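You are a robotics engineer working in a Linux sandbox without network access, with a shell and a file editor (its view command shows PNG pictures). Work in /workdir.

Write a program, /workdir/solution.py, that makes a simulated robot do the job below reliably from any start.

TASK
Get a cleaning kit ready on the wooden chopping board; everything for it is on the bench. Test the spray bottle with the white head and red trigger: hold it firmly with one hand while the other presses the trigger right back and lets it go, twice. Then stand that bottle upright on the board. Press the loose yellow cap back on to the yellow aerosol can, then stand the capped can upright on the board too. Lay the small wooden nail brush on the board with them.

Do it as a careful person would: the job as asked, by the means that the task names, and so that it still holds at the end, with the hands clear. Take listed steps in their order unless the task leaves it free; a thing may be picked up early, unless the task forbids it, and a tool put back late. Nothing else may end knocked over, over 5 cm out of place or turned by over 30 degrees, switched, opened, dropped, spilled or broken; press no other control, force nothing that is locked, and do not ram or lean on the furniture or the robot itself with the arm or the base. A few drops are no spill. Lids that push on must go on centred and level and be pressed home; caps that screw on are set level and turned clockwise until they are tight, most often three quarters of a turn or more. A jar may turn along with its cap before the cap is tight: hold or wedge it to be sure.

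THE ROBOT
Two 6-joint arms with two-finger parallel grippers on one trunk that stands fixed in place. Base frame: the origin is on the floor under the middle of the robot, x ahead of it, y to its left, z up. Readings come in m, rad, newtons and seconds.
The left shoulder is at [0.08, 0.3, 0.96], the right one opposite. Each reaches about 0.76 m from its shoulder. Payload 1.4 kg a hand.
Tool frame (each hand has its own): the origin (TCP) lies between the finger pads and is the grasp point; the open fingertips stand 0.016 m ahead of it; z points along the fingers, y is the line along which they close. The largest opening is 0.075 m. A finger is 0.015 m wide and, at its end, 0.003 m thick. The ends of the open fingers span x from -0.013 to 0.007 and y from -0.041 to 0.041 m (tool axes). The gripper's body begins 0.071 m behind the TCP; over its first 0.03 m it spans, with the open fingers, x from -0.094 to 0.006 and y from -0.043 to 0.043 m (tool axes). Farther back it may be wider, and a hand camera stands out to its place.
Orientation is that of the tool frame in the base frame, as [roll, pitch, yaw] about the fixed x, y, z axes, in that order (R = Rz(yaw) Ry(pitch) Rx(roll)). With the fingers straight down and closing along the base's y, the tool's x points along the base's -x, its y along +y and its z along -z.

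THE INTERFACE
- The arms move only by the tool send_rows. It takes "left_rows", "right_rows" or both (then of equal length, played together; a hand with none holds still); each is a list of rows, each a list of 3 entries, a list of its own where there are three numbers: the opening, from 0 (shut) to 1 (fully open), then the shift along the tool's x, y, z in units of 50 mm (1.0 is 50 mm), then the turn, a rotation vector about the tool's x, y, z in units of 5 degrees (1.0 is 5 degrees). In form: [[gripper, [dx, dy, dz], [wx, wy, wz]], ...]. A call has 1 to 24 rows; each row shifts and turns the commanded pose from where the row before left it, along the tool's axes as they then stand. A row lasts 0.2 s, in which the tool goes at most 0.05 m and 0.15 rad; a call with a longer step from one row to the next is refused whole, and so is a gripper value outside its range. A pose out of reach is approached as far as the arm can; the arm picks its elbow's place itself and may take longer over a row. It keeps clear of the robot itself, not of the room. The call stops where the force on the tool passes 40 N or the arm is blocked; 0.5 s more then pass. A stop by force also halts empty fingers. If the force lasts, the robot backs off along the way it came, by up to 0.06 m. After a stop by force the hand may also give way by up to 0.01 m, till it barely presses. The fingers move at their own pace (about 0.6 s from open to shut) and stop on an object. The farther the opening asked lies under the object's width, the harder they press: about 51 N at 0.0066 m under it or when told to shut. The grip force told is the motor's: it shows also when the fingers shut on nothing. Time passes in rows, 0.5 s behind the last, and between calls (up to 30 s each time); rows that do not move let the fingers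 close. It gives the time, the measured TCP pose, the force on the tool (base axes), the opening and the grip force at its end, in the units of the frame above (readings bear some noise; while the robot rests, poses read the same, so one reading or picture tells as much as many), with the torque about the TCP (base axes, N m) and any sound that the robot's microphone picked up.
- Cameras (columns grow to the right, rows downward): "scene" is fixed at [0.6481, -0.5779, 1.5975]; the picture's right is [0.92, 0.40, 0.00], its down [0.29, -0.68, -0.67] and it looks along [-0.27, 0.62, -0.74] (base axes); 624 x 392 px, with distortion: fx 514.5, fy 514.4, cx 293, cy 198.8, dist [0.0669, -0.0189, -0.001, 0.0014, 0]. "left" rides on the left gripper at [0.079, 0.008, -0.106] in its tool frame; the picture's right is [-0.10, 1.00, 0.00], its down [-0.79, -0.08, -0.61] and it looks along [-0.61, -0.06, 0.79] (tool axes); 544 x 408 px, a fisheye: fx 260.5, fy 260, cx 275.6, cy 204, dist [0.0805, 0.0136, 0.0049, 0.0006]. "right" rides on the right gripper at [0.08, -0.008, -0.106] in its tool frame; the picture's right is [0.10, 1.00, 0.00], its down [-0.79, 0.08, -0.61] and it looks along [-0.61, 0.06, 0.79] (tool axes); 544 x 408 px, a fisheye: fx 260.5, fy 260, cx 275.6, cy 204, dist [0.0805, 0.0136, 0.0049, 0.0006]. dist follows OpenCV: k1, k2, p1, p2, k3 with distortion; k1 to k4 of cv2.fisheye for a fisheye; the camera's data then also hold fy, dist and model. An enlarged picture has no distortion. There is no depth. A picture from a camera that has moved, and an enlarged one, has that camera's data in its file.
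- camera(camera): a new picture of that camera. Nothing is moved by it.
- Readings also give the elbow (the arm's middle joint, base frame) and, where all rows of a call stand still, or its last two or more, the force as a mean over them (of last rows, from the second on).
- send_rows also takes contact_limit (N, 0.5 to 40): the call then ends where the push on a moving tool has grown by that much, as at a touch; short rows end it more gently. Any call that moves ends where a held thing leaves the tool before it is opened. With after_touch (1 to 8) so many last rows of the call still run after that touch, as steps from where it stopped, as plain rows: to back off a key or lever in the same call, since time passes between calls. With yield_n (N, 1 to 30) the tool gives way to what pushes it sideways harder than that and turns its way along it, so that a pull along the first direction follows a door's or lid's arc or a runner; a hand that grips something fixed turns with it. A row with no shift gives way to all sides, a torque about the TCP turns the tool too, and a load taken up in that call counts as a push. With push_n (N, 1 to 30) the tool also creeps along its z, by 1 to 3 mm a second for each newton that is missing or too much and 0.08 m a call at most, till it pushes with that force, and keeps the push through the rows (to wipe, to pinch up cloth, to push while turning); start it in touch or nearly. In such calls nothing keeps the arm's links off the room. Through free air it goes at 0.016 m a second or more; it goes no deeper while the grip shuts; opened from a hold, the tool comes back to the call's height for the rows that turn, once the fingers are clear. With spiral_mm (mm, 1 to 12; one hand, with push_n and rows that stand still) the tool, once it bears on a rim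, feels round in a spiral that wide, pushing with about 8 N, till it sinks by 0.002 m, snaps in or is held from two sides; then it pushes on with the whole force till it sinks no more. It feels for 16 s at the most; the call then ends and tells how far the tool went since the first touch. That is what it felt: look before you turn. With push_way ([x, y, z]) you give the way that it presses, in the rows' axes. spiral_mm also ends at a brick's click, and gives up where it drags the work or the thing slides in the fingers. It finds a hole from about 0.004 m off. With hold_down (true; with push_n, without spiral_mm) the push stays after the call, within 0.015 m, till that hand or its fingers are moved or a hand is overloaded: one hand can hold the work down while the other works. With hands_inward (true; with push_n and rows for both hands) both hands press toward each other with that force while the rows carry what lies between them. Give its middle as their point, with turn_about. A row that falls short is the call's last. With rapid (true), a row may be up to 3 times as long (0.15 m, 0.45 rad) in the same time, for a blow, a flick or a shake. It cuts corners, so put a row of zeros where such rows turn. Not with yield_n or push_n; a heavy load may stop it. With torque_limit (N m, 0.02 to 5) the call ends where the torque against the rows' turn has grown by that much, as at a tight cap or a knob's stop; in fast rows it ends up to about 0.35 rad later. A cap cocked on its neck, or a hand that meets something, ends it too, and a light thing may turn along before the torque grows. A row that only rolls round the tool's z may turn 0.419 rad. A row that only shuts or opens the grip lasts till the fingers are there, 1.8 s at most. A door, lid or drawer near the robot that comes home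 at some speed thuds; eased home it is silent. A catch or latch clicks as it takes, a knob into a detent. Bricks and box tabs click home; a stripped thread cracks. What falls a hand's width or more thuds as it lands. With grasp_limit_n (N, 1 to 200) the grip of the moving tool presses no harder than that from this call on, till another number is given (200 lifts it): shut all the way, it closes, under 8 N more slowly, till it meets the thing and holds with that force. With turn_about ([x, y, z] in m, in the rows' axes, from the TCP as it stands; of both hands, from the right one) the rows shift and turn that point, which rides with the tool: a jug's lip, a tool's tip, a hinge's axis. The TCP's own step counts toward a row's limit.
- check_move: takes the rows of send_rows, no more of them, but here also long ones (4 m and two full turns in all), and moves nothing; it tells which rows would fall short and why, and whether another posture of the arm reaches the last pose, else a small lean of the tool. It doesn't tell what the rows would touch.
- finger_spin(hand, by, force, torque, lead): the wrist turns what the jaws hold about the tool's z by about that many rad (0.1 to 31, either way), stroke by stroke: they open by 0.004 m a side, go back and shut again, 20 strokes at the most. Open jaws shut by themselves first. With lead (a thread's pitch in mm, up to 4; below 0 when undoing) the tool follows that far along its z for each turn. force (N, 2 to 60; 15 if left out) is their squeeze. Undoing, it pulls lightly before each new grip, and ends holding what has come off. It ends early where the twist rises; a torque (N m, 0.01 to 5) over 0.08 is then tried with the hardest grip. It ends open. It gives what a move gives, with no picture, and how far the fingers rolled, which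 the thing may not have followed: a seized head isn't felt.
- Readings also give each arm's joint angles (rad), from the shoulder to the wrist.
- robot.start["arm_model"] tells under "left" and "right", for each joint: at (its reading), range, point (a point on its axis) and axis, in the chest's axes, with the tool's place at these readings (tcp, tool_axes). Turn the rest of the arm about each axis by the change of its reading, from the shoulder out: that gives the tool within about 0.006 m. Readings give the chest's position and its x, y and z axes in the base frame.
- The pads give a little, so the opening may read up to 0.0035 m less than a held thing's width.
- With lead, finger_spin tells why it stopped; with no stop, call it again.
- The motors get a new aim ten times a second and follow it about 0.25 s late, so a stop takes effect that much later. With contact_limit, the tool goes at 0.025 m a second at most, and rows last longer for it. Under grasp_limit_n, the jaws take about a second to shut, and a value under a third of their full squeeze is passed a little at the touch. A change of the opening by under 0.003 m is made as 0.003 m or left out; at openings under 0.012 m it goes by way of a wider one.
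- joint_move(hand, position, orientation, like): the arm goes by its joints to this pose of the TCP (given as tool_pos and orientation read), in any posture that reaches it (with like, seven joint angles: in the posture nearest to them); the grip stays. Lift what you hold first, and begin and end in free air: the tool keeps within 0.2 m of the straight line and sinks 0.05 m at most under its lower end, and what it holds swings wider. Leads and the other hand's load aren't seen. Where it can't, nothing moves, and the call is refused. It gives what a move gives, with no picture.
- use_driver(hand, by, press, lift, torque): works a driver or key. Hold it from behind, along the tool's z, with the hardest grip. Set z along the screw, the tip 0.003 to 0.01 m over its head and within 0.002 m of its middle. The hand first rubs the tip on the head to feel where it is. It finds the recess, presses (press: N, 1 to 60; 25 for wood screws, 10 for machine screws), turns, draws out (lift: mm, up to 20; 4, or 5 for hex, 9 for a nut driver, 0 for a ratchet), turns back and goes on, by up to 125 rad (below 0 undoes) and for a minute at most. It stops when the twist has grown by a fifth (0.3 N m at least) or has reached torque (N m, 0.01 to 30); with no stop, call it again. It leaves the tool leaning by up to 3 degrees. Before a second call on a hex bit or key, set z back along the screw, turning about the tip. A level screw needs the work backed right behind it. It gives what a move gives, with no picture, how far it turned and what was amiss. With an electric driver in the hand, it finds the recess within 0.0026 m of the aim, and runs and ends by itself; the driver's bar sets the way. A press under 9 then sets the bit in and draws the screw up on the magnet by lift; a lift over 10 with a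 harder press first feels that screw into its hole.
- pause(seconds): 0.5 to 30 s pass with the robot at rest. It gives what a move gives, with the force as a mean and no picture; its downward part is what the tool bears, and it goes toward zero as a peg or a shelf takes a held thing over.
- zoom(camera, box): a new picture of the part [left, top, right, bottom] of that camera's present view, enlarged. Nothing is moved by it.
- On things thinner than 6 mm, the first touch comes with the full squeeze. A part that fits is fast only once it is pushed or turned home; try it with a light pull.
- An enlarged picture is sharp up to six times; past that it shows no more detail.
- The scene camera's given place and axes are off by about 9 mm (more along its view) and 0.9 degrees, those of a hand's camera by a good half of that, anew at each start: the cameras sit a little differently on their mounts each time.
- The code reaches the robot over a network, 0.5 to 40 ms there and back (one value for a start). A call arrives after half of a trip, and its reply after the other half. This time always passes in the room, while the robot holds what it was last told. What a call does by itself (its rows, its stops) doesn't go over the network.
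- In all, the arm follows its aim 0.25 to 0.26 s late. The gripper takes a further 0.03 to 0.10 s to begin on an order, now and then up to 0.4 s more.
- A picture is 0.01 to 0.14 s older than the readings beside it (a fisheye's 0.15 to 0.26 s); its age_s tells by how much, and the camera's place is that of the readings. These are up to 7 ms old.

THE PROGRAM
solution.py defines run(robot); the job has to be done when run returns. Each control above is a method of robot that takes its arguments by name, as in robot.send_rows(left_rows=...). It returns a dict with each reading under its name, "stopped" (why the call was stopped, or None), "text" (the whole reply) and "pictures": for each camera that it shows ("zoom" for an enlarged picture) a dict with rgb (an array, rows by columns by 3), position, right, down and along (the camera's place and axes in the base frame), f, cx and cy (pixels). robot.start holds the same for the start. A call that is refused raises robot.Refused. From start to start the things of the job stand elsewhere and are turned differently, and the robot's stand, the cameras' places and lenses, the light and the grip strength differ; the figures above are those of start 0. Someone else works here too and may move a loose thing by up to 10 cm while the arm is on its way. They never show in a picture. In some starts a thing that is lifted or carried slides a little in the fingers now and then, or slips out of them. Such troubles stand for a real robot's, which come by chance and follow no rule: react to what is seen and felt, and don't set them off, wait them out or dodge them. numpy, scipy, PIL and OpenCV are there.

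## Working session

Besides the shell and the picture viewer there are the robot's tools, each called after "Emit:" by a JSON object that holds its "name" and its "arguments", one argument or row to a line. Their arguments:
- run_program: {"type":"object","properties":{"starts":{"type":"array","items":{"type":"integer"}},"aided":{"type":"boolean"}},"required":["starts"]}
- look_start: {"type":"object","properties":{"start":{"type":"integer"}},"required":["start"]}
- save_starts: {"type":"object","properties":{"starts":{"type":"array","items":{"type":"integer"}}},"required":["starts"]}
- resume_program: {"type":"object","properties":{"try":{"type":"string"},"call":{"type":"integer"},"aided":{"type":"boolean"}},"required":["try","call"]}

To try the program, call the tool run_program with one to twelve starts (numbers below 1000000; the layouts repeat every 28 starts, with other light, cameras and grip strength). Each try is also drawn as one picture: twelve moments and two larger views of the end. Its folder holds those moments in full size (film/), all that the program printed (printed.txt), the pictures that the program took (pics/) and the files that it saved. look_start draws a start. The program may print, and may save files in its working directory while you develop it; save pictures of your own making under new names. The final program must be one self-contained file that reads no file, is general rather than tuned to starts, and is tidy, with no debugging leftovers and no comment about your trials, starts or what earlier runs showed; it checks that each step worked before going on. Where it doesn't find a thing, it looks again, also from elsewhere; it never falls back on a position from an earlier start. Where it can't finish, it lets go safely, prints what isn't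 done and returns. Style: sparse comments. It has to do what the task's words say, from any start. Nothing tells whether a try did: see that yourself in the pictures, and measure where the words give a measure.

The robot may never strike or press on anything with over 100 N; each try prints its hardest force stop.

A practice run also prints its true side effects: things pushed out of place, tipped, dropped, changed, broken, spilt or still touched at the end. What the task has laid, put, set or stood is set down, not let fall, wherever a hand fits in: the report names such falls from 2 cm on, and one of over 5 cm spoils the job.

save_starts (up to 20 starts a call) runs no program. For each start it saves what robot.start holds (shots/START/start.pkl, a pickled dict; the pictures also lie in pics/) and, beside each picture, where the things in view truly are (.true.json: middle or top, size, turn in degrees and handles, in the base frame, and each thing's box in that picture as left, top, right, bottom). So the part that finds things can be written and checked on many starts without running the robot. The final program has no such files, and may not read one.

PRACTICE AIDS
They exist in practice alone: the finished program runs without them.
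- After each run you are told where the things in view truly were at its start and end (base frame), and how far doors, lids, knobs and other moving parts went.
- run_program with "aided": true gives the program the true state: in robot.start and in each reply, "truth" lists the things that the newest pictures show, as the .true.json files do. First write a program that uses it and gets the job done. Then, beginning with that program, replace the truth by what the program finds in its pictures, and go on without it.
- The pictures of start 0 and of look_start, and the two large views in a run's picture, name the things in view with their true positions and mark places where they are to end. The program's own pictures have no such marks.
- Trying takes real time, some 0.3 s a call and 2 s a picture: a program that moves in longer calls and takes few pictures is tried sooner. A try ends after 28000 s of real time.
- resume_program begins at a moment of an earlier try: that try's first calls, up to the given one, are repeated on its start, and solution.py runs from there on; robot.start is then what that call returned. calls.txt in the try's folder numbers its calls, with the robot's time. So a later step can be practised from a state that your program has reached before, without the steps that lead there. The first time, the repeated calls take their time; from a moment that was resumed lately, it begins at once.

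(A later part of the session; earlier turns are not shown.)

View /workdir/runs/051_start158/film.png

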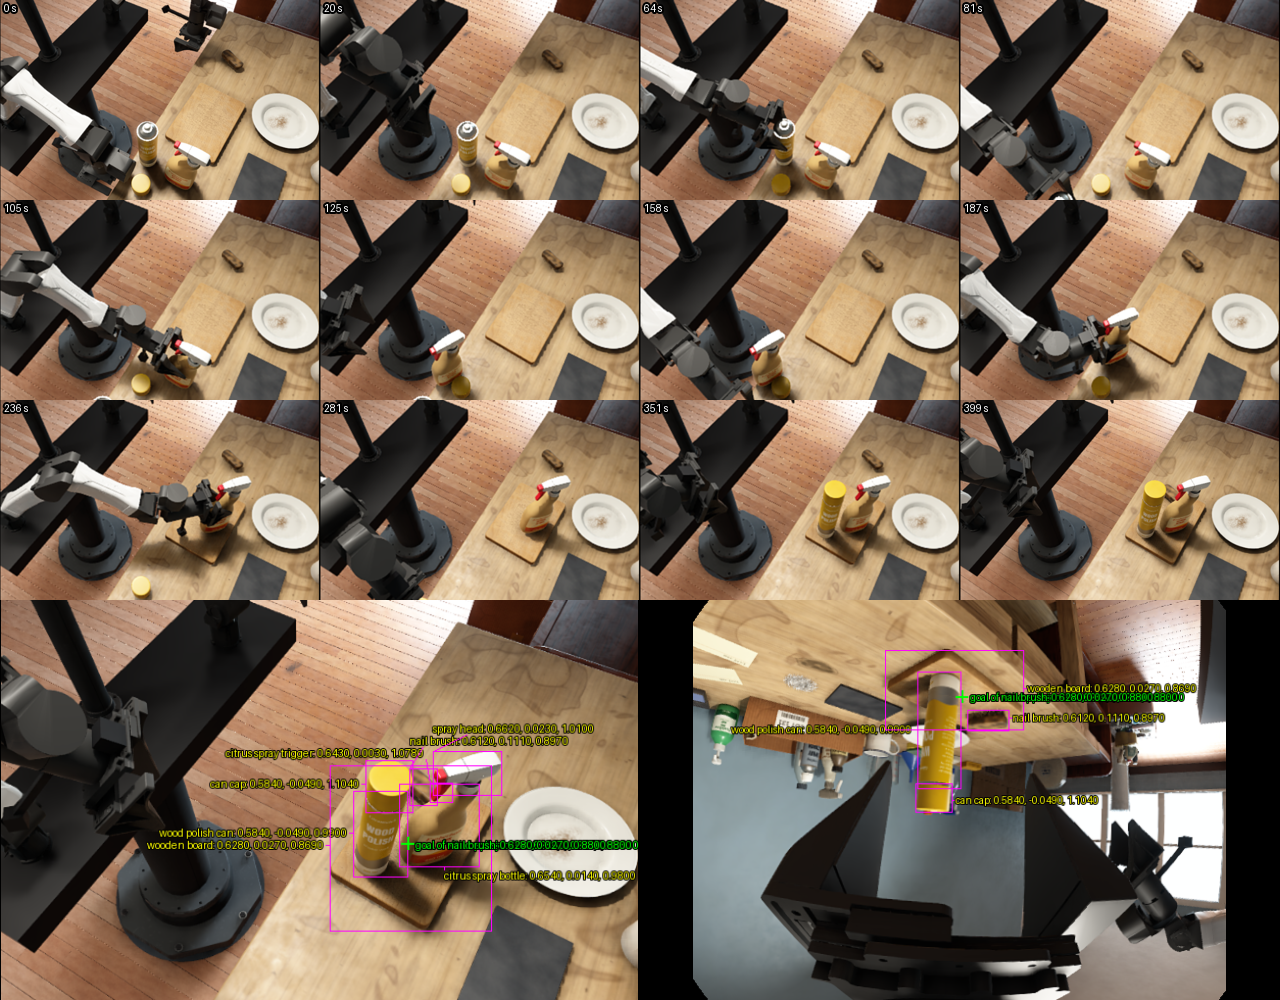

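View /workdir/runs/051_start160/film.png

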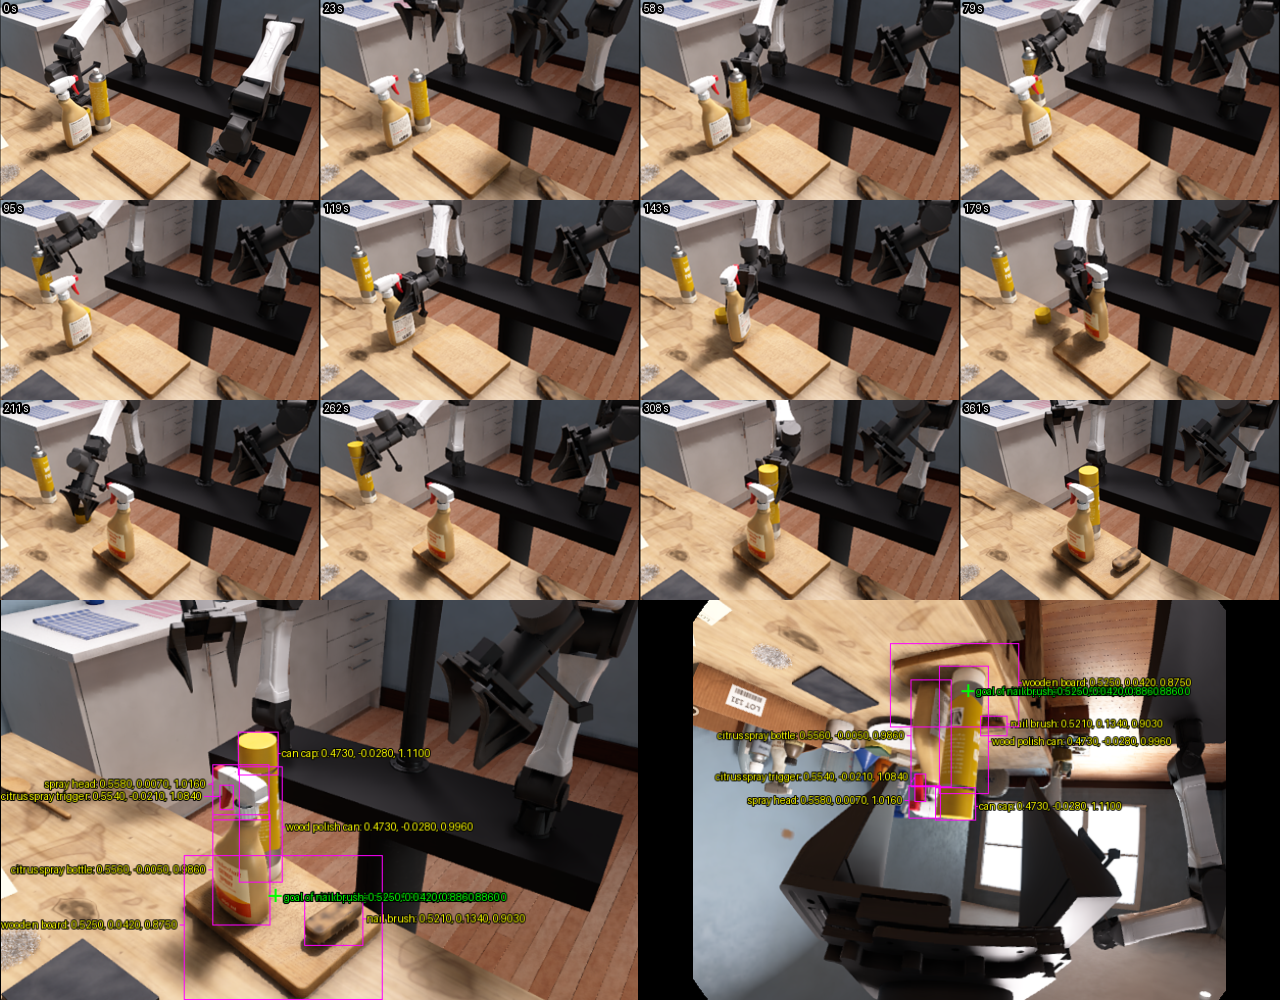

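```bash
cd /workdir && wc -l src/*.py && cat src/f_job.py | head -420
```

```text
  479 src/a_core.py
  127 src/b_things.py
  137 src/c_motion.py
   99 src/d_room.py
  259 src/e_eyes.py
  459 src/f_job.py
 1560 total


# ---------------------------------------------------------------- the job

STAND_OFF = .075
PINCH_STAND_OFF = .05
HOVER = .025
BOTTLE_HOLD = Pose([.01, 0, .11], pointing(0, 4))  # over its centre of mass, so that it hangs straight
PINCH = Pose([.0085, .001, .188], pointing(-114, -17, -1))  # one finger before the trigger, one behind the collar
LOOKOUTS = [(.34, .23, .27), (.32, .13, .3), (.39, .36, .27), (.3, .3, .18)]


def facing(arm, hold, spot, skew=0.0):
    """The upright pose on a spot at which a hand with this hold points away from its shoulder."""
    return upright(spot, bearing(spot - arm.base.p) + skew + 90 - bearing(hold.R[:, 1]))


def risk(gap):
    return np.exp(-np.asarray(gap) / .01)


class Job:
    """Each step starts from the room as it is, so it can be taken up again after a setback."""

    def __init__(self, robot):
        self.body = Body(robot)
        self.left, self.right = self.body.arms
        self.can, self.bottle, self.cap, self.brush, self.board = things = make_things()
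        self.room = Room(self.body.arms, list(things))
        self.eyes = Eyes(self.body, self.room)
        self.sprays = self.setbacks = 0

    def steps(self):
        return [("find the things", self.find_things),
                ("test the spray bottle", self.test_bottle),
                ("stand the bottle on the board", lambda: self.put_on_board(self.bottle, self.can, self.brush)),
                ("press the cap on to the can", self.cap_can),
                ("stand the can on the board", lambda: self.put_on_board(self.can, self.brush)),
                ("lay the nail brush on the board", lambda: self.put_on_board(self.brush)),
                ("check the kit with the hands clear", self.check_kit)]

    def persist(self, step, tries=12):
        for self.setbacks in range(tries):
            try:
                if self.setbacks:
                    self.recover()
                return step()
            except Unfinished as setback:
                if self.setbacks == tries - 1:
                    raise
                print(f"Trying again: {setback}.")

    def recover(self):
        for arm in self.body.arms:
            if arm.near and not arm.held:
                self.let_go(arm)
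        self.look_for_missing()

    def give_up(self):
        for arm in self.body.arms:
            with suppress(Unfinished):
                if arm.held:
                    self.put_back(arm)
                elif arm.near:
                    self.let_go(arm)

    # ------------------------------------------------------------ looking

    def find_things(self):
        if not self.body.landmarks:
            self.eyes.survey()
        self.look_for_missing()

    def watch(self, arm, thing, lookout=0):
        """Draws an idle hand back to where its camera sees a thing below the fingers."""
        point = thing.pose(thing.middle) if thing.pose else np.array([.55, 0, self.room.bench])
        ahead, aside, height = LOOKOUTS[lookout]
        aside = aside if lookout else np.clip(arm.side * point[1] + .15, aside, .4)
        for out, lower in product(np.arange(0, .16, .05), np.arange(0, .13, .02)):
            place = np.array([ahead, arm.side * (aside + out), self.room.bench + height - lower])
            down = np.degrees(np.arctan2((place - point)[2], np.hypot(*(place - point)[:2]) + .13))
            tool = Pose(place, pointing(np.clip(bearing(point - place), -65, 65), down + 16))
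            if arm.slack(arm.posture(tool)) > .08 and self.room.clearances(arm, arm.posture(tool)).min() > .005:
                self.go(arm, tool, watchful=False)
                return

    def look_for_missing(self):
        for thing in self.room.things:
            views, idle = [], [arm for arm in self.body.arms if not arm.held]
            for lookout in range(len(LOOKOUTS)):
                if thing.doubt < WELL_SEEN:
                    break
                for arm in idle:
                    with suppress(Unfinished):
                        self.watch(arm, thing, lookout)
                views += self.eyes.observe(thing) if thing.pose else self.eyes.observe()
                if thing.doubt > WELL_SEEN and not self.room.holder(thing):
                    self.eyes.search(thing, views, np.inf if lookout > 1 else .14)
            if thing.doubt == np.inf:
                if self.room.holder(thing):
                    self.put_back(self.room.holder(thing))
                raise Unfinished(f"the {thing.name} can't be found")

    def confirm(self, *things, within=.012, needed=True, arms=None):
        """Looks, and breaks the step off if one of these isn't seen or if anything has moved."""
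        before = [(thing, thing.pose) for thing in self.room.things]
        self.eyes.observe(*things, arms=arms)
        for thing, pose in before:
            distance, angle = (pose @ Pose(thing.middle)).gap(thing.pose @ Pose(thing.middle))
            if distance > within + thing.blur or thing.period and angle > .2 + 10 * thing.blur:
                raise Unfinished(f"the {thing.name} has moved")
            if needed and thing in things and thing.doubt > WELL_SEEN:
                raise Unfinished(f"the {thing.name} isn't seen well")

    # ------------------------------------------------------------ moving about

    def go(self, arm, goal, watchful=True):
        path = self.room.route(arm, goal)
        if path is None:
            raise Unfinished(f"the {arm.name} arm finds no free way")
        gone = np.cumsum(np.linalg.norm(np.diff(chain(arm.base, path)[0][-1], axis=0), axis=1))
        load, speed = ([arm.held], .05) if arm.held else ([], .16)
        legs = int(gone[-1] / (.09 if arm.laden else .16) * watchful) + 1
        stops = [0, *np.searchsorted(gone, gone[-1] * np.arange(1, legs) / legs) + 1, len(path)]
        for first, last in zip(stops, stops[1:]):
            if first:
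                self.confirm(*load, needed=False)
            stopped = self.body.follow({arm: path[first:last + 1]}, speed, rest=1)
            if stopped or arm.pose.gap(arm.forward(path[:last + 1][-1]))[0] > .03:
                self.confirm(*load)
                raise Unfinished(f"the {arm.name} arm didn't get where it was sent")

    def other(self, arm):
        return self.left if arm is self.right else self.right

    # ------------------------------------------------------------ taking and putting

    def holds(self, thing, arm):
        """Poses of the tool on a thing, each with a penalty."""
        place, outward = thing.pose.p, bearing(thing.pose.p - arm.base.p)
        if thing is self.bottle:
            return [(thing.pose @ upright([0, 0, 0], skew) @ BOTTLE_HOLD, (skew / 8) ** 2)
                    for skew in np.linspace(-1, 1, 5) * (5 + self.setbacks)]
        if thing is self.brush:
            return [(thing.pose @ Pose((.027 + higher) * Z, turn(X * np.radians(lean)) @ pointing(end + skew, dip)),
                     abs(skew) / 60 + abs(lean) / 40 + abs(dip - 62) / 200 + 100 * higher)
                    for end, skew, lean, dip, higher in product((0, 180), range(-30, 31, 10), range(-20, 21, 10),
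                                                                (85, 72, 62, 54, 47), (0, .008, .016))]
        if thing is self.cap:
            ways = [(.027, dip) for dip in (56, 50, 64, 45, 41)]
        else:  # high enough for the gripper's body to pass over the can
            ways = [(max(.135, thing.shell[:, 2].max() - .032 / np.sin(np.radians(dip))), dip) for dip in (20, 12, 28)]
        return [(Pose(place + height * Z, pointing(outward + skew, dip)).back(-.003), abs(skew) / 300 + rank / 20)
                for skew in range(-60, 61, 15) for rank, (height, dip) in enumerate(ways)]

    def free_holds(self, thing, destination):
        """Holds that are free to come at, rated also by how well they bring the thing where it goes."""
        choices = []
        for arm in self.body.arms if thing in (self.can, self.brush) else [self.right]:
            for tool, penalty in self.holds(thing, arm):
                path = np.array([arm.posture(tool.back(d)) for d in np.linspace(0, STAND_OFF, 5)])
                slack = min(arm.slack(path).min(), arm.slack(arm.posture(tool.moved(.05 * Z))))
                if slack < .03:
                    continue
                gap = self.room.clearances(arm, path, FULL_OPENING, (thing, self.other(arm)))[1:].min()
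                if gap > .002:
                    hold = thing.pose.inverse() @ tool
                    arrival = facing(arm, hold, destination + HOVER * Z) @ hold
                    penalty += min(risk(arm.slack(arm.posture(arrival)) / 10), 2)
                    penalty += ((arm is self.left) != (thing is self.brush)) + risk(gap) + risk(slack / 10)
                    choices.append((penalty + .1 * self.setbacks * self.room.random.random(), arm, hold))
        return choices

    def best_hold(self, thing, destination):
        choices = self.free_holds(thing, destination)
        if not choices:
            thing.doubt = np.inf
            raise Unfinished(f"no hand can get at the {thing.name}")
        return min(choices, key=lambda choice: choice[0])[1:]

    def take(self, thing, destination):
        body, arm = self.body, self.room.holder(thing)
        if arm and np.linalg.norm(arm.grasp.inverse().p - arm.gripped_at) > thing.leeway:
            self.put_back(arm)
        if self.room.holder(thing):
            return arm
        arm, hold = self.best_hold(thing, destination)
        self.watch(self.other(arm), thing)
        self.go(arm, (thing.pose @ hold).back(STAND_OFF))
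        self.confirm(thing, needed=not thing.blur)
        arm.near, tool = thing, thing.pose @ hold
        body.straight(arm, tool.back(.045), tool)
        body.settle(arm, tool, .003)
        if not thing.blur:
            self.confirm(thing, within=.007, needed=False, arms=[arm])
        body.grip(arm, 0, thing.squeeze)
        if abs(arm.width - thing.width) > .007:
            raise Unfinished(f"the fingers missed the {thing.name}")
        arm.hold(thing)
        body.bear(arm, thing.weight)
        body.straight(arm, tool.moved(HOVER * Z), rest=1)
        self.confirm(thing, within=.007)
        return arm

    def set_down(self, arm, place):
        thing = arm.held
        self.go(arm, arm.bringing(place.moved(HOVER * Z)))
        self.confirm(thing, within=.02, needed=False)
        self.lower(arm, place)
        self.confirm(thing, within=.02)

    def put_back(self, arm):
        """Sets a load down right below if it is level and free there, else where it was taken from."""
        thing, room = arm.held, self.room
        place = upright(room.resting(thing.pose(thing.middle)), thing.pose.yaw)
        foot = room.resting(place(thing.parts[0].rings[0]))
        gaps = room.clearances(arm, self.body.line(arm, arm.pose, arm.bringing(place)), ignore=[self.board])[1:]
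        if np.ptp(foot[:, 2]) or self.eyes.edge.local(foot)[:, 0].min() < 0 or gaps.min() < -.003:
            place = arm.taken_from
            self.go(arm, arm.bringing(place.moved(HOVER * Z)), watchful=False)
        self.lower(arm, place)

    def lower(self, arm, place):
        """Lets go only when the load rests: the hand must not sink any farther as it leans on it."""
        for _ in range(4):
            height = np.clip((arm.held.pose.p - place.p)[2], 0, .012)
            self.body.straight(arm, arm.bringing(place.moved(height * Z)), arm.bringing(place), speed=.03)
            q, level = arm.q, arm.pose.p[2]
            self.body.bear(arm, -1.5)
            sunk = level - arm.pose.p[2]
            if sunk < .008:
                self.let_go(arm)
                return
            self.body.bear(arm, arm.held.weight, q)
            place = place.moved(-sunk * Z)
        raise Unfinished(f"the {arm.held.name} finds nothing to rest on")

    def let_go(self, arm, distance=STAND_OFF):
        """Takes the strain off, opens, and draws the fingers away from the thing they are at."""
        thing, arm.held = arm.near, None
        self.body.bear(arm, 0)
        self.body.grip(arm, thing.opening)
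        self.body.straight(arm, arm.pose.back(distance).moved(.005 * Z))
        if arm.opening < 1:
            self.body.grip(arm, FULL_OPENING)
        arm.near = None
        if not self.room.holder(thing):
            foot = self.can.pose(CAP_SEAT * Z) if thing is self.cap and self.cap_offset() < .02 else None
            thing.pose = upright(self.room.resting(thing.pose(thing.middle)) if foot is None else foot, thing.pose.yaw)
            thing.doubt = np.inf

    def placing_costs(self, thing, arm, hold, options, ignore):
        """For places on the board (x, y and the hand's skew): the thing's poses, their costs, and the room taken."""
        poses = [facing(arm, hold, self.room.resting(self.board.pose([x, y, 0])), skew) for x, y, skew in options]
        postures = np.array([[arm.posture(step) for step in (tool, tool.back(STAND_OFF), tool.moved(HOVER * Z))]
                             for pose in poses for tool in [pose @ hold]])
        cost = risk(np.maximum(arm.slack(postures).min(axis=1) - .05, -.1) / 4)
        cost += risk([2 * self.rim_gap(thing, pose) - .016 - thing.blur for pose in poses])
        centres, radii = arm.balls(postures, thing.opening, loaded=False)
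        centres = np.concatenate([centres.reshape(len(poses), -1, 3), [pose(thing.shell) for pose in poses]], axis=1)
        radii = np.pad(np.tile(radii, 3), (0, len(thing.shell)))
        for standing in self.room.things:
            if standing not in (*ignore, self.board):
                cost += risk((standing.distance(centres) - radii).min(axis=1))
        cost += [4 * pose.gap(thing.pose)[0] ** 2 for pose in poses] + (options[:, 2] / 200) ** 2
        return poses, cost, centres, radii

    def board_place(self, arm, later):
        """A place for the held thing that leaves room for later ones and the hands that bring them."""
        jobs = [(arm.held, arm, arm.grasp.inverse())]
        for thing in later:
            with suppress(Unfinished):
                jobs.append((thing, *self.best_hold(thing, self.board.pose(BOARD_TOP * Z))))
        best = np.zeros((len(jobs), 3))
        for spread, count in ((1, 100), (.4, 50), (.15, 40)):
            options = best[:, None] + spread * self.room.random.uniform(-1, 1, (len(jobs), count, 3)) * [.095, .055, 45]
            options[:, 0] = best
            total, laid = 0, []
            for axis, (thing, hand, hold) in enumerate(jobs):
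                poses, cost, centres, radii = self.placing_costs(thing, hand, hold, options[axis], [arm.held, *later])
                total = np.expand_dims(total, axis) + cost
                for earlier_axis, (earlier, places) in enumerate(laid):
                    gaps = [(earlier.distance(centres, place) - radii).min(axis=1) for place in places]
                    total = total + np.expand_dims(risk(gaps), [i for i in range(axis) if i != earlier_axis])
                laid.append((thing, poses))
            choice = np.unravel_index(total.argmin(), total.shape)
            best = options[range(len(jobs)), choice]
        return laid[0][1][choice[0]]

    def rim_gap(self, thing, pose):
        """How far inside the board's edge the foot of a thing stays."""
        foot = self.board.pose.local(pose(thing.parts[0].rings[0]))
        return (self.board.shell.max(axis=0) - np.abs(foot))[:, :2].min()

    def on_board(self, thing):
        return not self.room.holder(thing) and self.rim_gap(thing, thing.pose) > .005

    def put_on_board(self, thing, *later):
        if not self.on_board(thing):
            arm = self.take(thing, self.board.pose(BOARD_TOP * Z))
            self.watch(self.other(arm), self.board)
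            self.confirm(self.board)
            self.set_down(arm, self.board_place(arm, later))
        if not self.on_board(thing):
            raise Unfinished(f"the {thing.name} stands too near the board's edge")

    # ------------------------------------------------------------ the spray bottle

    def testing_place(self):
        """Where both hands reach the bottle with ease, close above the board."""
        tools = [(self.right, BOTTLE_HOLD), (self.left, PINCH), (self.left, PINCH.back(PINCH_STAND_OFF))]

        def merit(place):
            slack = min(arm.slack(arm.posture(place @ tool)) for arm, tool in tools)
            return min(slack, .18 + .03 * self.setbacks) + min(self.rim_gap(self.bottle, place), .03) / 2

        return max((upright([x, y, self.room.bench + BOARD_TOP + .03], yaw) for x, y, yaw in
                    product(np.arange(.46, .69, .025), np.arange(-.1, .19, .025), range(40, 81, 10))), key=merit)

    def make_way(self, thing):
        """Stands the can or its cap aside, out of the bottle's way and within easy reach for capping."""
        arm = self.right
        tools = [place @ BOTTLE_HOLD for place in
                 (self.bottle.pose, self.testing_place(), facing(arm, BOTTLE_HOLD, self.board.pose.p))]
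        stops = [arm.posture(tool) for tool in (tools[0].back(.1), *tools)]
        swept = [between(a, b, .1) for a, b in zip(stops, stops[1:])]
        if thing is self.can:
            swept.append(arm.posture(min(self.holds(self.cap, arm), key=lambda hold: hold[1])[0]))
        centres, radii = arm.balls(np.vstack(swept), FULL_OPENING, loaded=False)
        others, berth = [other for other in self.room.things if other is not thing], .01 if thing is self.can else .04

        def cost(spot):
            place, reach = upright(spot), np.hypot(*(spot - arm.base.p)[:2])
            gaps = [(thing.distance(centres, place) - radii).min(), .49 - reach, reach - .33]
            gaps += [other.distance(place(thing.shell)).min() - berth for other in others]
            return risk(gaps).sum() + np.linalg.norm(spot - thing.pose.p)

        if self.room.holder(thing) or cost(thing.pose.p) > .3:
            spots, clutter = self.eyes.bare_spots()
            spot = spots[np.argmin([cost(spot) for spot in spots] + clutter)]
            arm = self.take(thing, spot)
            self.set_down(arm, facing(arm, arm.grasp.inverse(), spot))

    def test_bottle(self):
        body, bottle, presser, place = self.body, self.bottle, self.left, self.testing_place()
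        if self.right.held not in (bottle, self.cap):
            self.make_way(self.can)
        if self.right.held is self.cap or not (self.right.held or self.free_holds(bottle, place.p)):
            self.make_way(self.cap)
        holder = self.take(bottle, place.p)
        self.go(holder, holder.bringing(place))
        self.confirm(bottle)
        self.go(presser, (bottle.pose @ PINCH).back(PINCH_STAND_OFF))
        self.confirm(bottle, arms=[presser])
        presser.near, tool = bottle, bottle.pose @ PINCH
        body.straight(presser, tool.back(.03))
        body.settle(presser, tool.back(.03), .002)
        body.straight(presser, tool, speed=.03)
        body.settle(presser, tool, .003)
        while self.sprays < 2:
            body.heard = ""
            body.grip(presser, 0)
            if not (.047 < presser.width < .055 and "click" in body.heard):
                raise Unfinished("the trigger didn't go right back")
            body.grip(presser, FULL_OPENING)
            self.sprays += 1
        self.let_go(presser, PINCH_STAND_OFF)

    # ------------------------------------------------------------ the cap

    def cap_offset(self):
        return np.linalg.norm(self.cap.pose.p - self.can.pose(CAP_SEAT * Z))

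    def cap_centred(self, tolerance):
        aside = np.hypot(*self.can.pose.local(self.cap.pose.p)[:2])
        return self.cap.doubt < WELL_SEEN and aside < tolerance and self.cap_offset() < .005 and self.cap.pose.tilt < 3

    def cap_can(self):
        if self.setbacks % 2 or self.room.holder(self.cap) or not self.cap_centred(.002):
            self.seat_cap()
        if "snap" not in self.body.heard:
            self.press_home(self.right)
        if "snap" not in self.body.heard:
            raise Unfinished("the cap didn't snap on")
        self.room.things.remove(self.cap)
        self.can.build(CAPPED_CAN)

    def seat_cap(self):
        body, can, cap = self.body, self.can, self.cap
        arm = self.take(cap, can.pose(.235 * Z))

        def over_can(height):
            return arm.bringing(facing(arm, arm.grasp.inverse(), can.pose(height * Z)))

        self.watch(self.other(arm), can)
        self.go(arm, over_can(.252))
        self.confirm(can, cap, within=.008)
        try:
            body.straight(arm, over_can(.236), speed=.02)
            body.straight(arm, over_can(.22), speed=.02)
            self.confirm(can, cap, within=.008)
            for tolerance in np.linspace(.001, .002, 6):
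                body.straight(arm, over_can(.22), over_can(CAP_SEAT + .001), speed=.02)
                if self.cap_centred(tolerance):
                    self.confirm(can, cap, within=.008)
                    if self.cap_centred(tolerance + .0005):
                        self.let_go(arm)
                        self.eyes.observe(can, cap)
                        return
            raise Unfinished("the cap won't centre on the can")
        finally:
            if arm.held:
                body.straight(arm, arm.pose.moved((.252 - can.pose.local(cap.pose.p)[2]) * Z), speed=.03)

    def press_home(self, arm):
        if not self.cap_centred(.0017 + .0002 * self.setbacks):
            raise Unfinished("the cap doesn't sit true on the can")
        body, top = self.body, self.cap.pose(.04 * Z)
        for dip in range(70, 20, -3):
            tool = Pose(top, pointing(bearing(top - arm.base.p), dip)) @ Pose(-FINGERTIP)
```

```bash
cd /workdir && sed -n 420,460p src/f_job.py && ls runs/051_start160/film && cat dev/trig.py | head -40
```

```text
            tool = Pose(top, pointing(bearing(top - arm.base.p), dip)) @ Pose(-FINGERTIP)
            if arm.slack(arm.posture(tool.moved(.02 * Z))) > .15:
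                break
        body.grip(arm, 0)
        self.go(arm, tool.moved(.02 * Z))
        body.straight(arm, tool.moved(.006 * Z), speed=.03)
        body.settle(arm, tool.moved(.006 * Z), .003)
        body.straight(arm, tool.moved(-.004 * Z), speed=.02)
        body.bear(arm, -2)
        touch, q = arm.pose.p, arm.q
        for force in range(5, min(30 + self.setbacks, 36), 3):
            stopped = body.bear(arm, -force, q, rows=2)
            if stopped or "snap" in body.heard or np.hypot(*(arm.pose.p - touch)[:2]) > .008:
                break
        body.bear(arm, 0, q, rows=6)
        body.straight(arm, tool.moved(.02 * Z))
        body.grip(arm, FULL_OPENING)

    def check_kit(self):
        kit = self.bottle, self.can, self.brush
        for thing in kit:
            self.put_on_board(thing)
        for arm in self.body.arms:
            self.watch(arm, self.board)
        self.confirm(self.board)
        if any(thing.doubt == np.inf for thing in kit):
            raise Unfinished("not all of the kit is seen on the board")


def run(robot):
    job = Job(robot)
    steps = job.steps()
    for done, (_, step) in enumerate(steps):
        try:
            job.persist(step)
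        except (Unfinished, robot.Refused) as reason:
            job.give_up()
            print(f"Stopped because {reason}. Not done: {'; '.join(name for name, _ in steps[done:])}.")
            return
    print("The cleaning kit is ready on the board.")
00_0s.png
01_23s.png
02_58s.png
03_79s.png
04_95s.png
05_119s.png
06_143s.png
07_179s.png
08_211s.png
09_262s.png
10_308s.png
11_361s.png
import pickle,sys,numpy as np
for d in sys.argv[1:]:
    log=pickle.load(open(d+'/log.pkl','rb')); T={}; out=[]; prev=None
    for n,k,a,r in log:
        b0=T.get('citrus spray bottle',{}); T.update({t['name']:t for t in r.get('truth',[])})
        if k=='send_rows' and 'left_rows' in a and a.get('grasp_limit_n')==200 and r['right_grip_force']>20 and r['left_tool_pos'][2]>1.02:
            b=T['citrus spray bottle']
            if not out: out.append(f"y{b0['yaw']:.0f} t{b0['tilt']} |")
            out.append(f"{r['left_gripper_width']*1e3:.1f}/{r['left_grip_force']:.0f}N a{T['citrus spray trigger']['now']} y{b['yaw']:.0f} t{b['tilt']} {r['t']-prev:.1f}s;" if a['left_rows'][0][0]==0 else f"a{abs(T['citrus spray trigger']['now'])};")
        prev=r.get('t',prev)
    print(d[-3:],*out)
```

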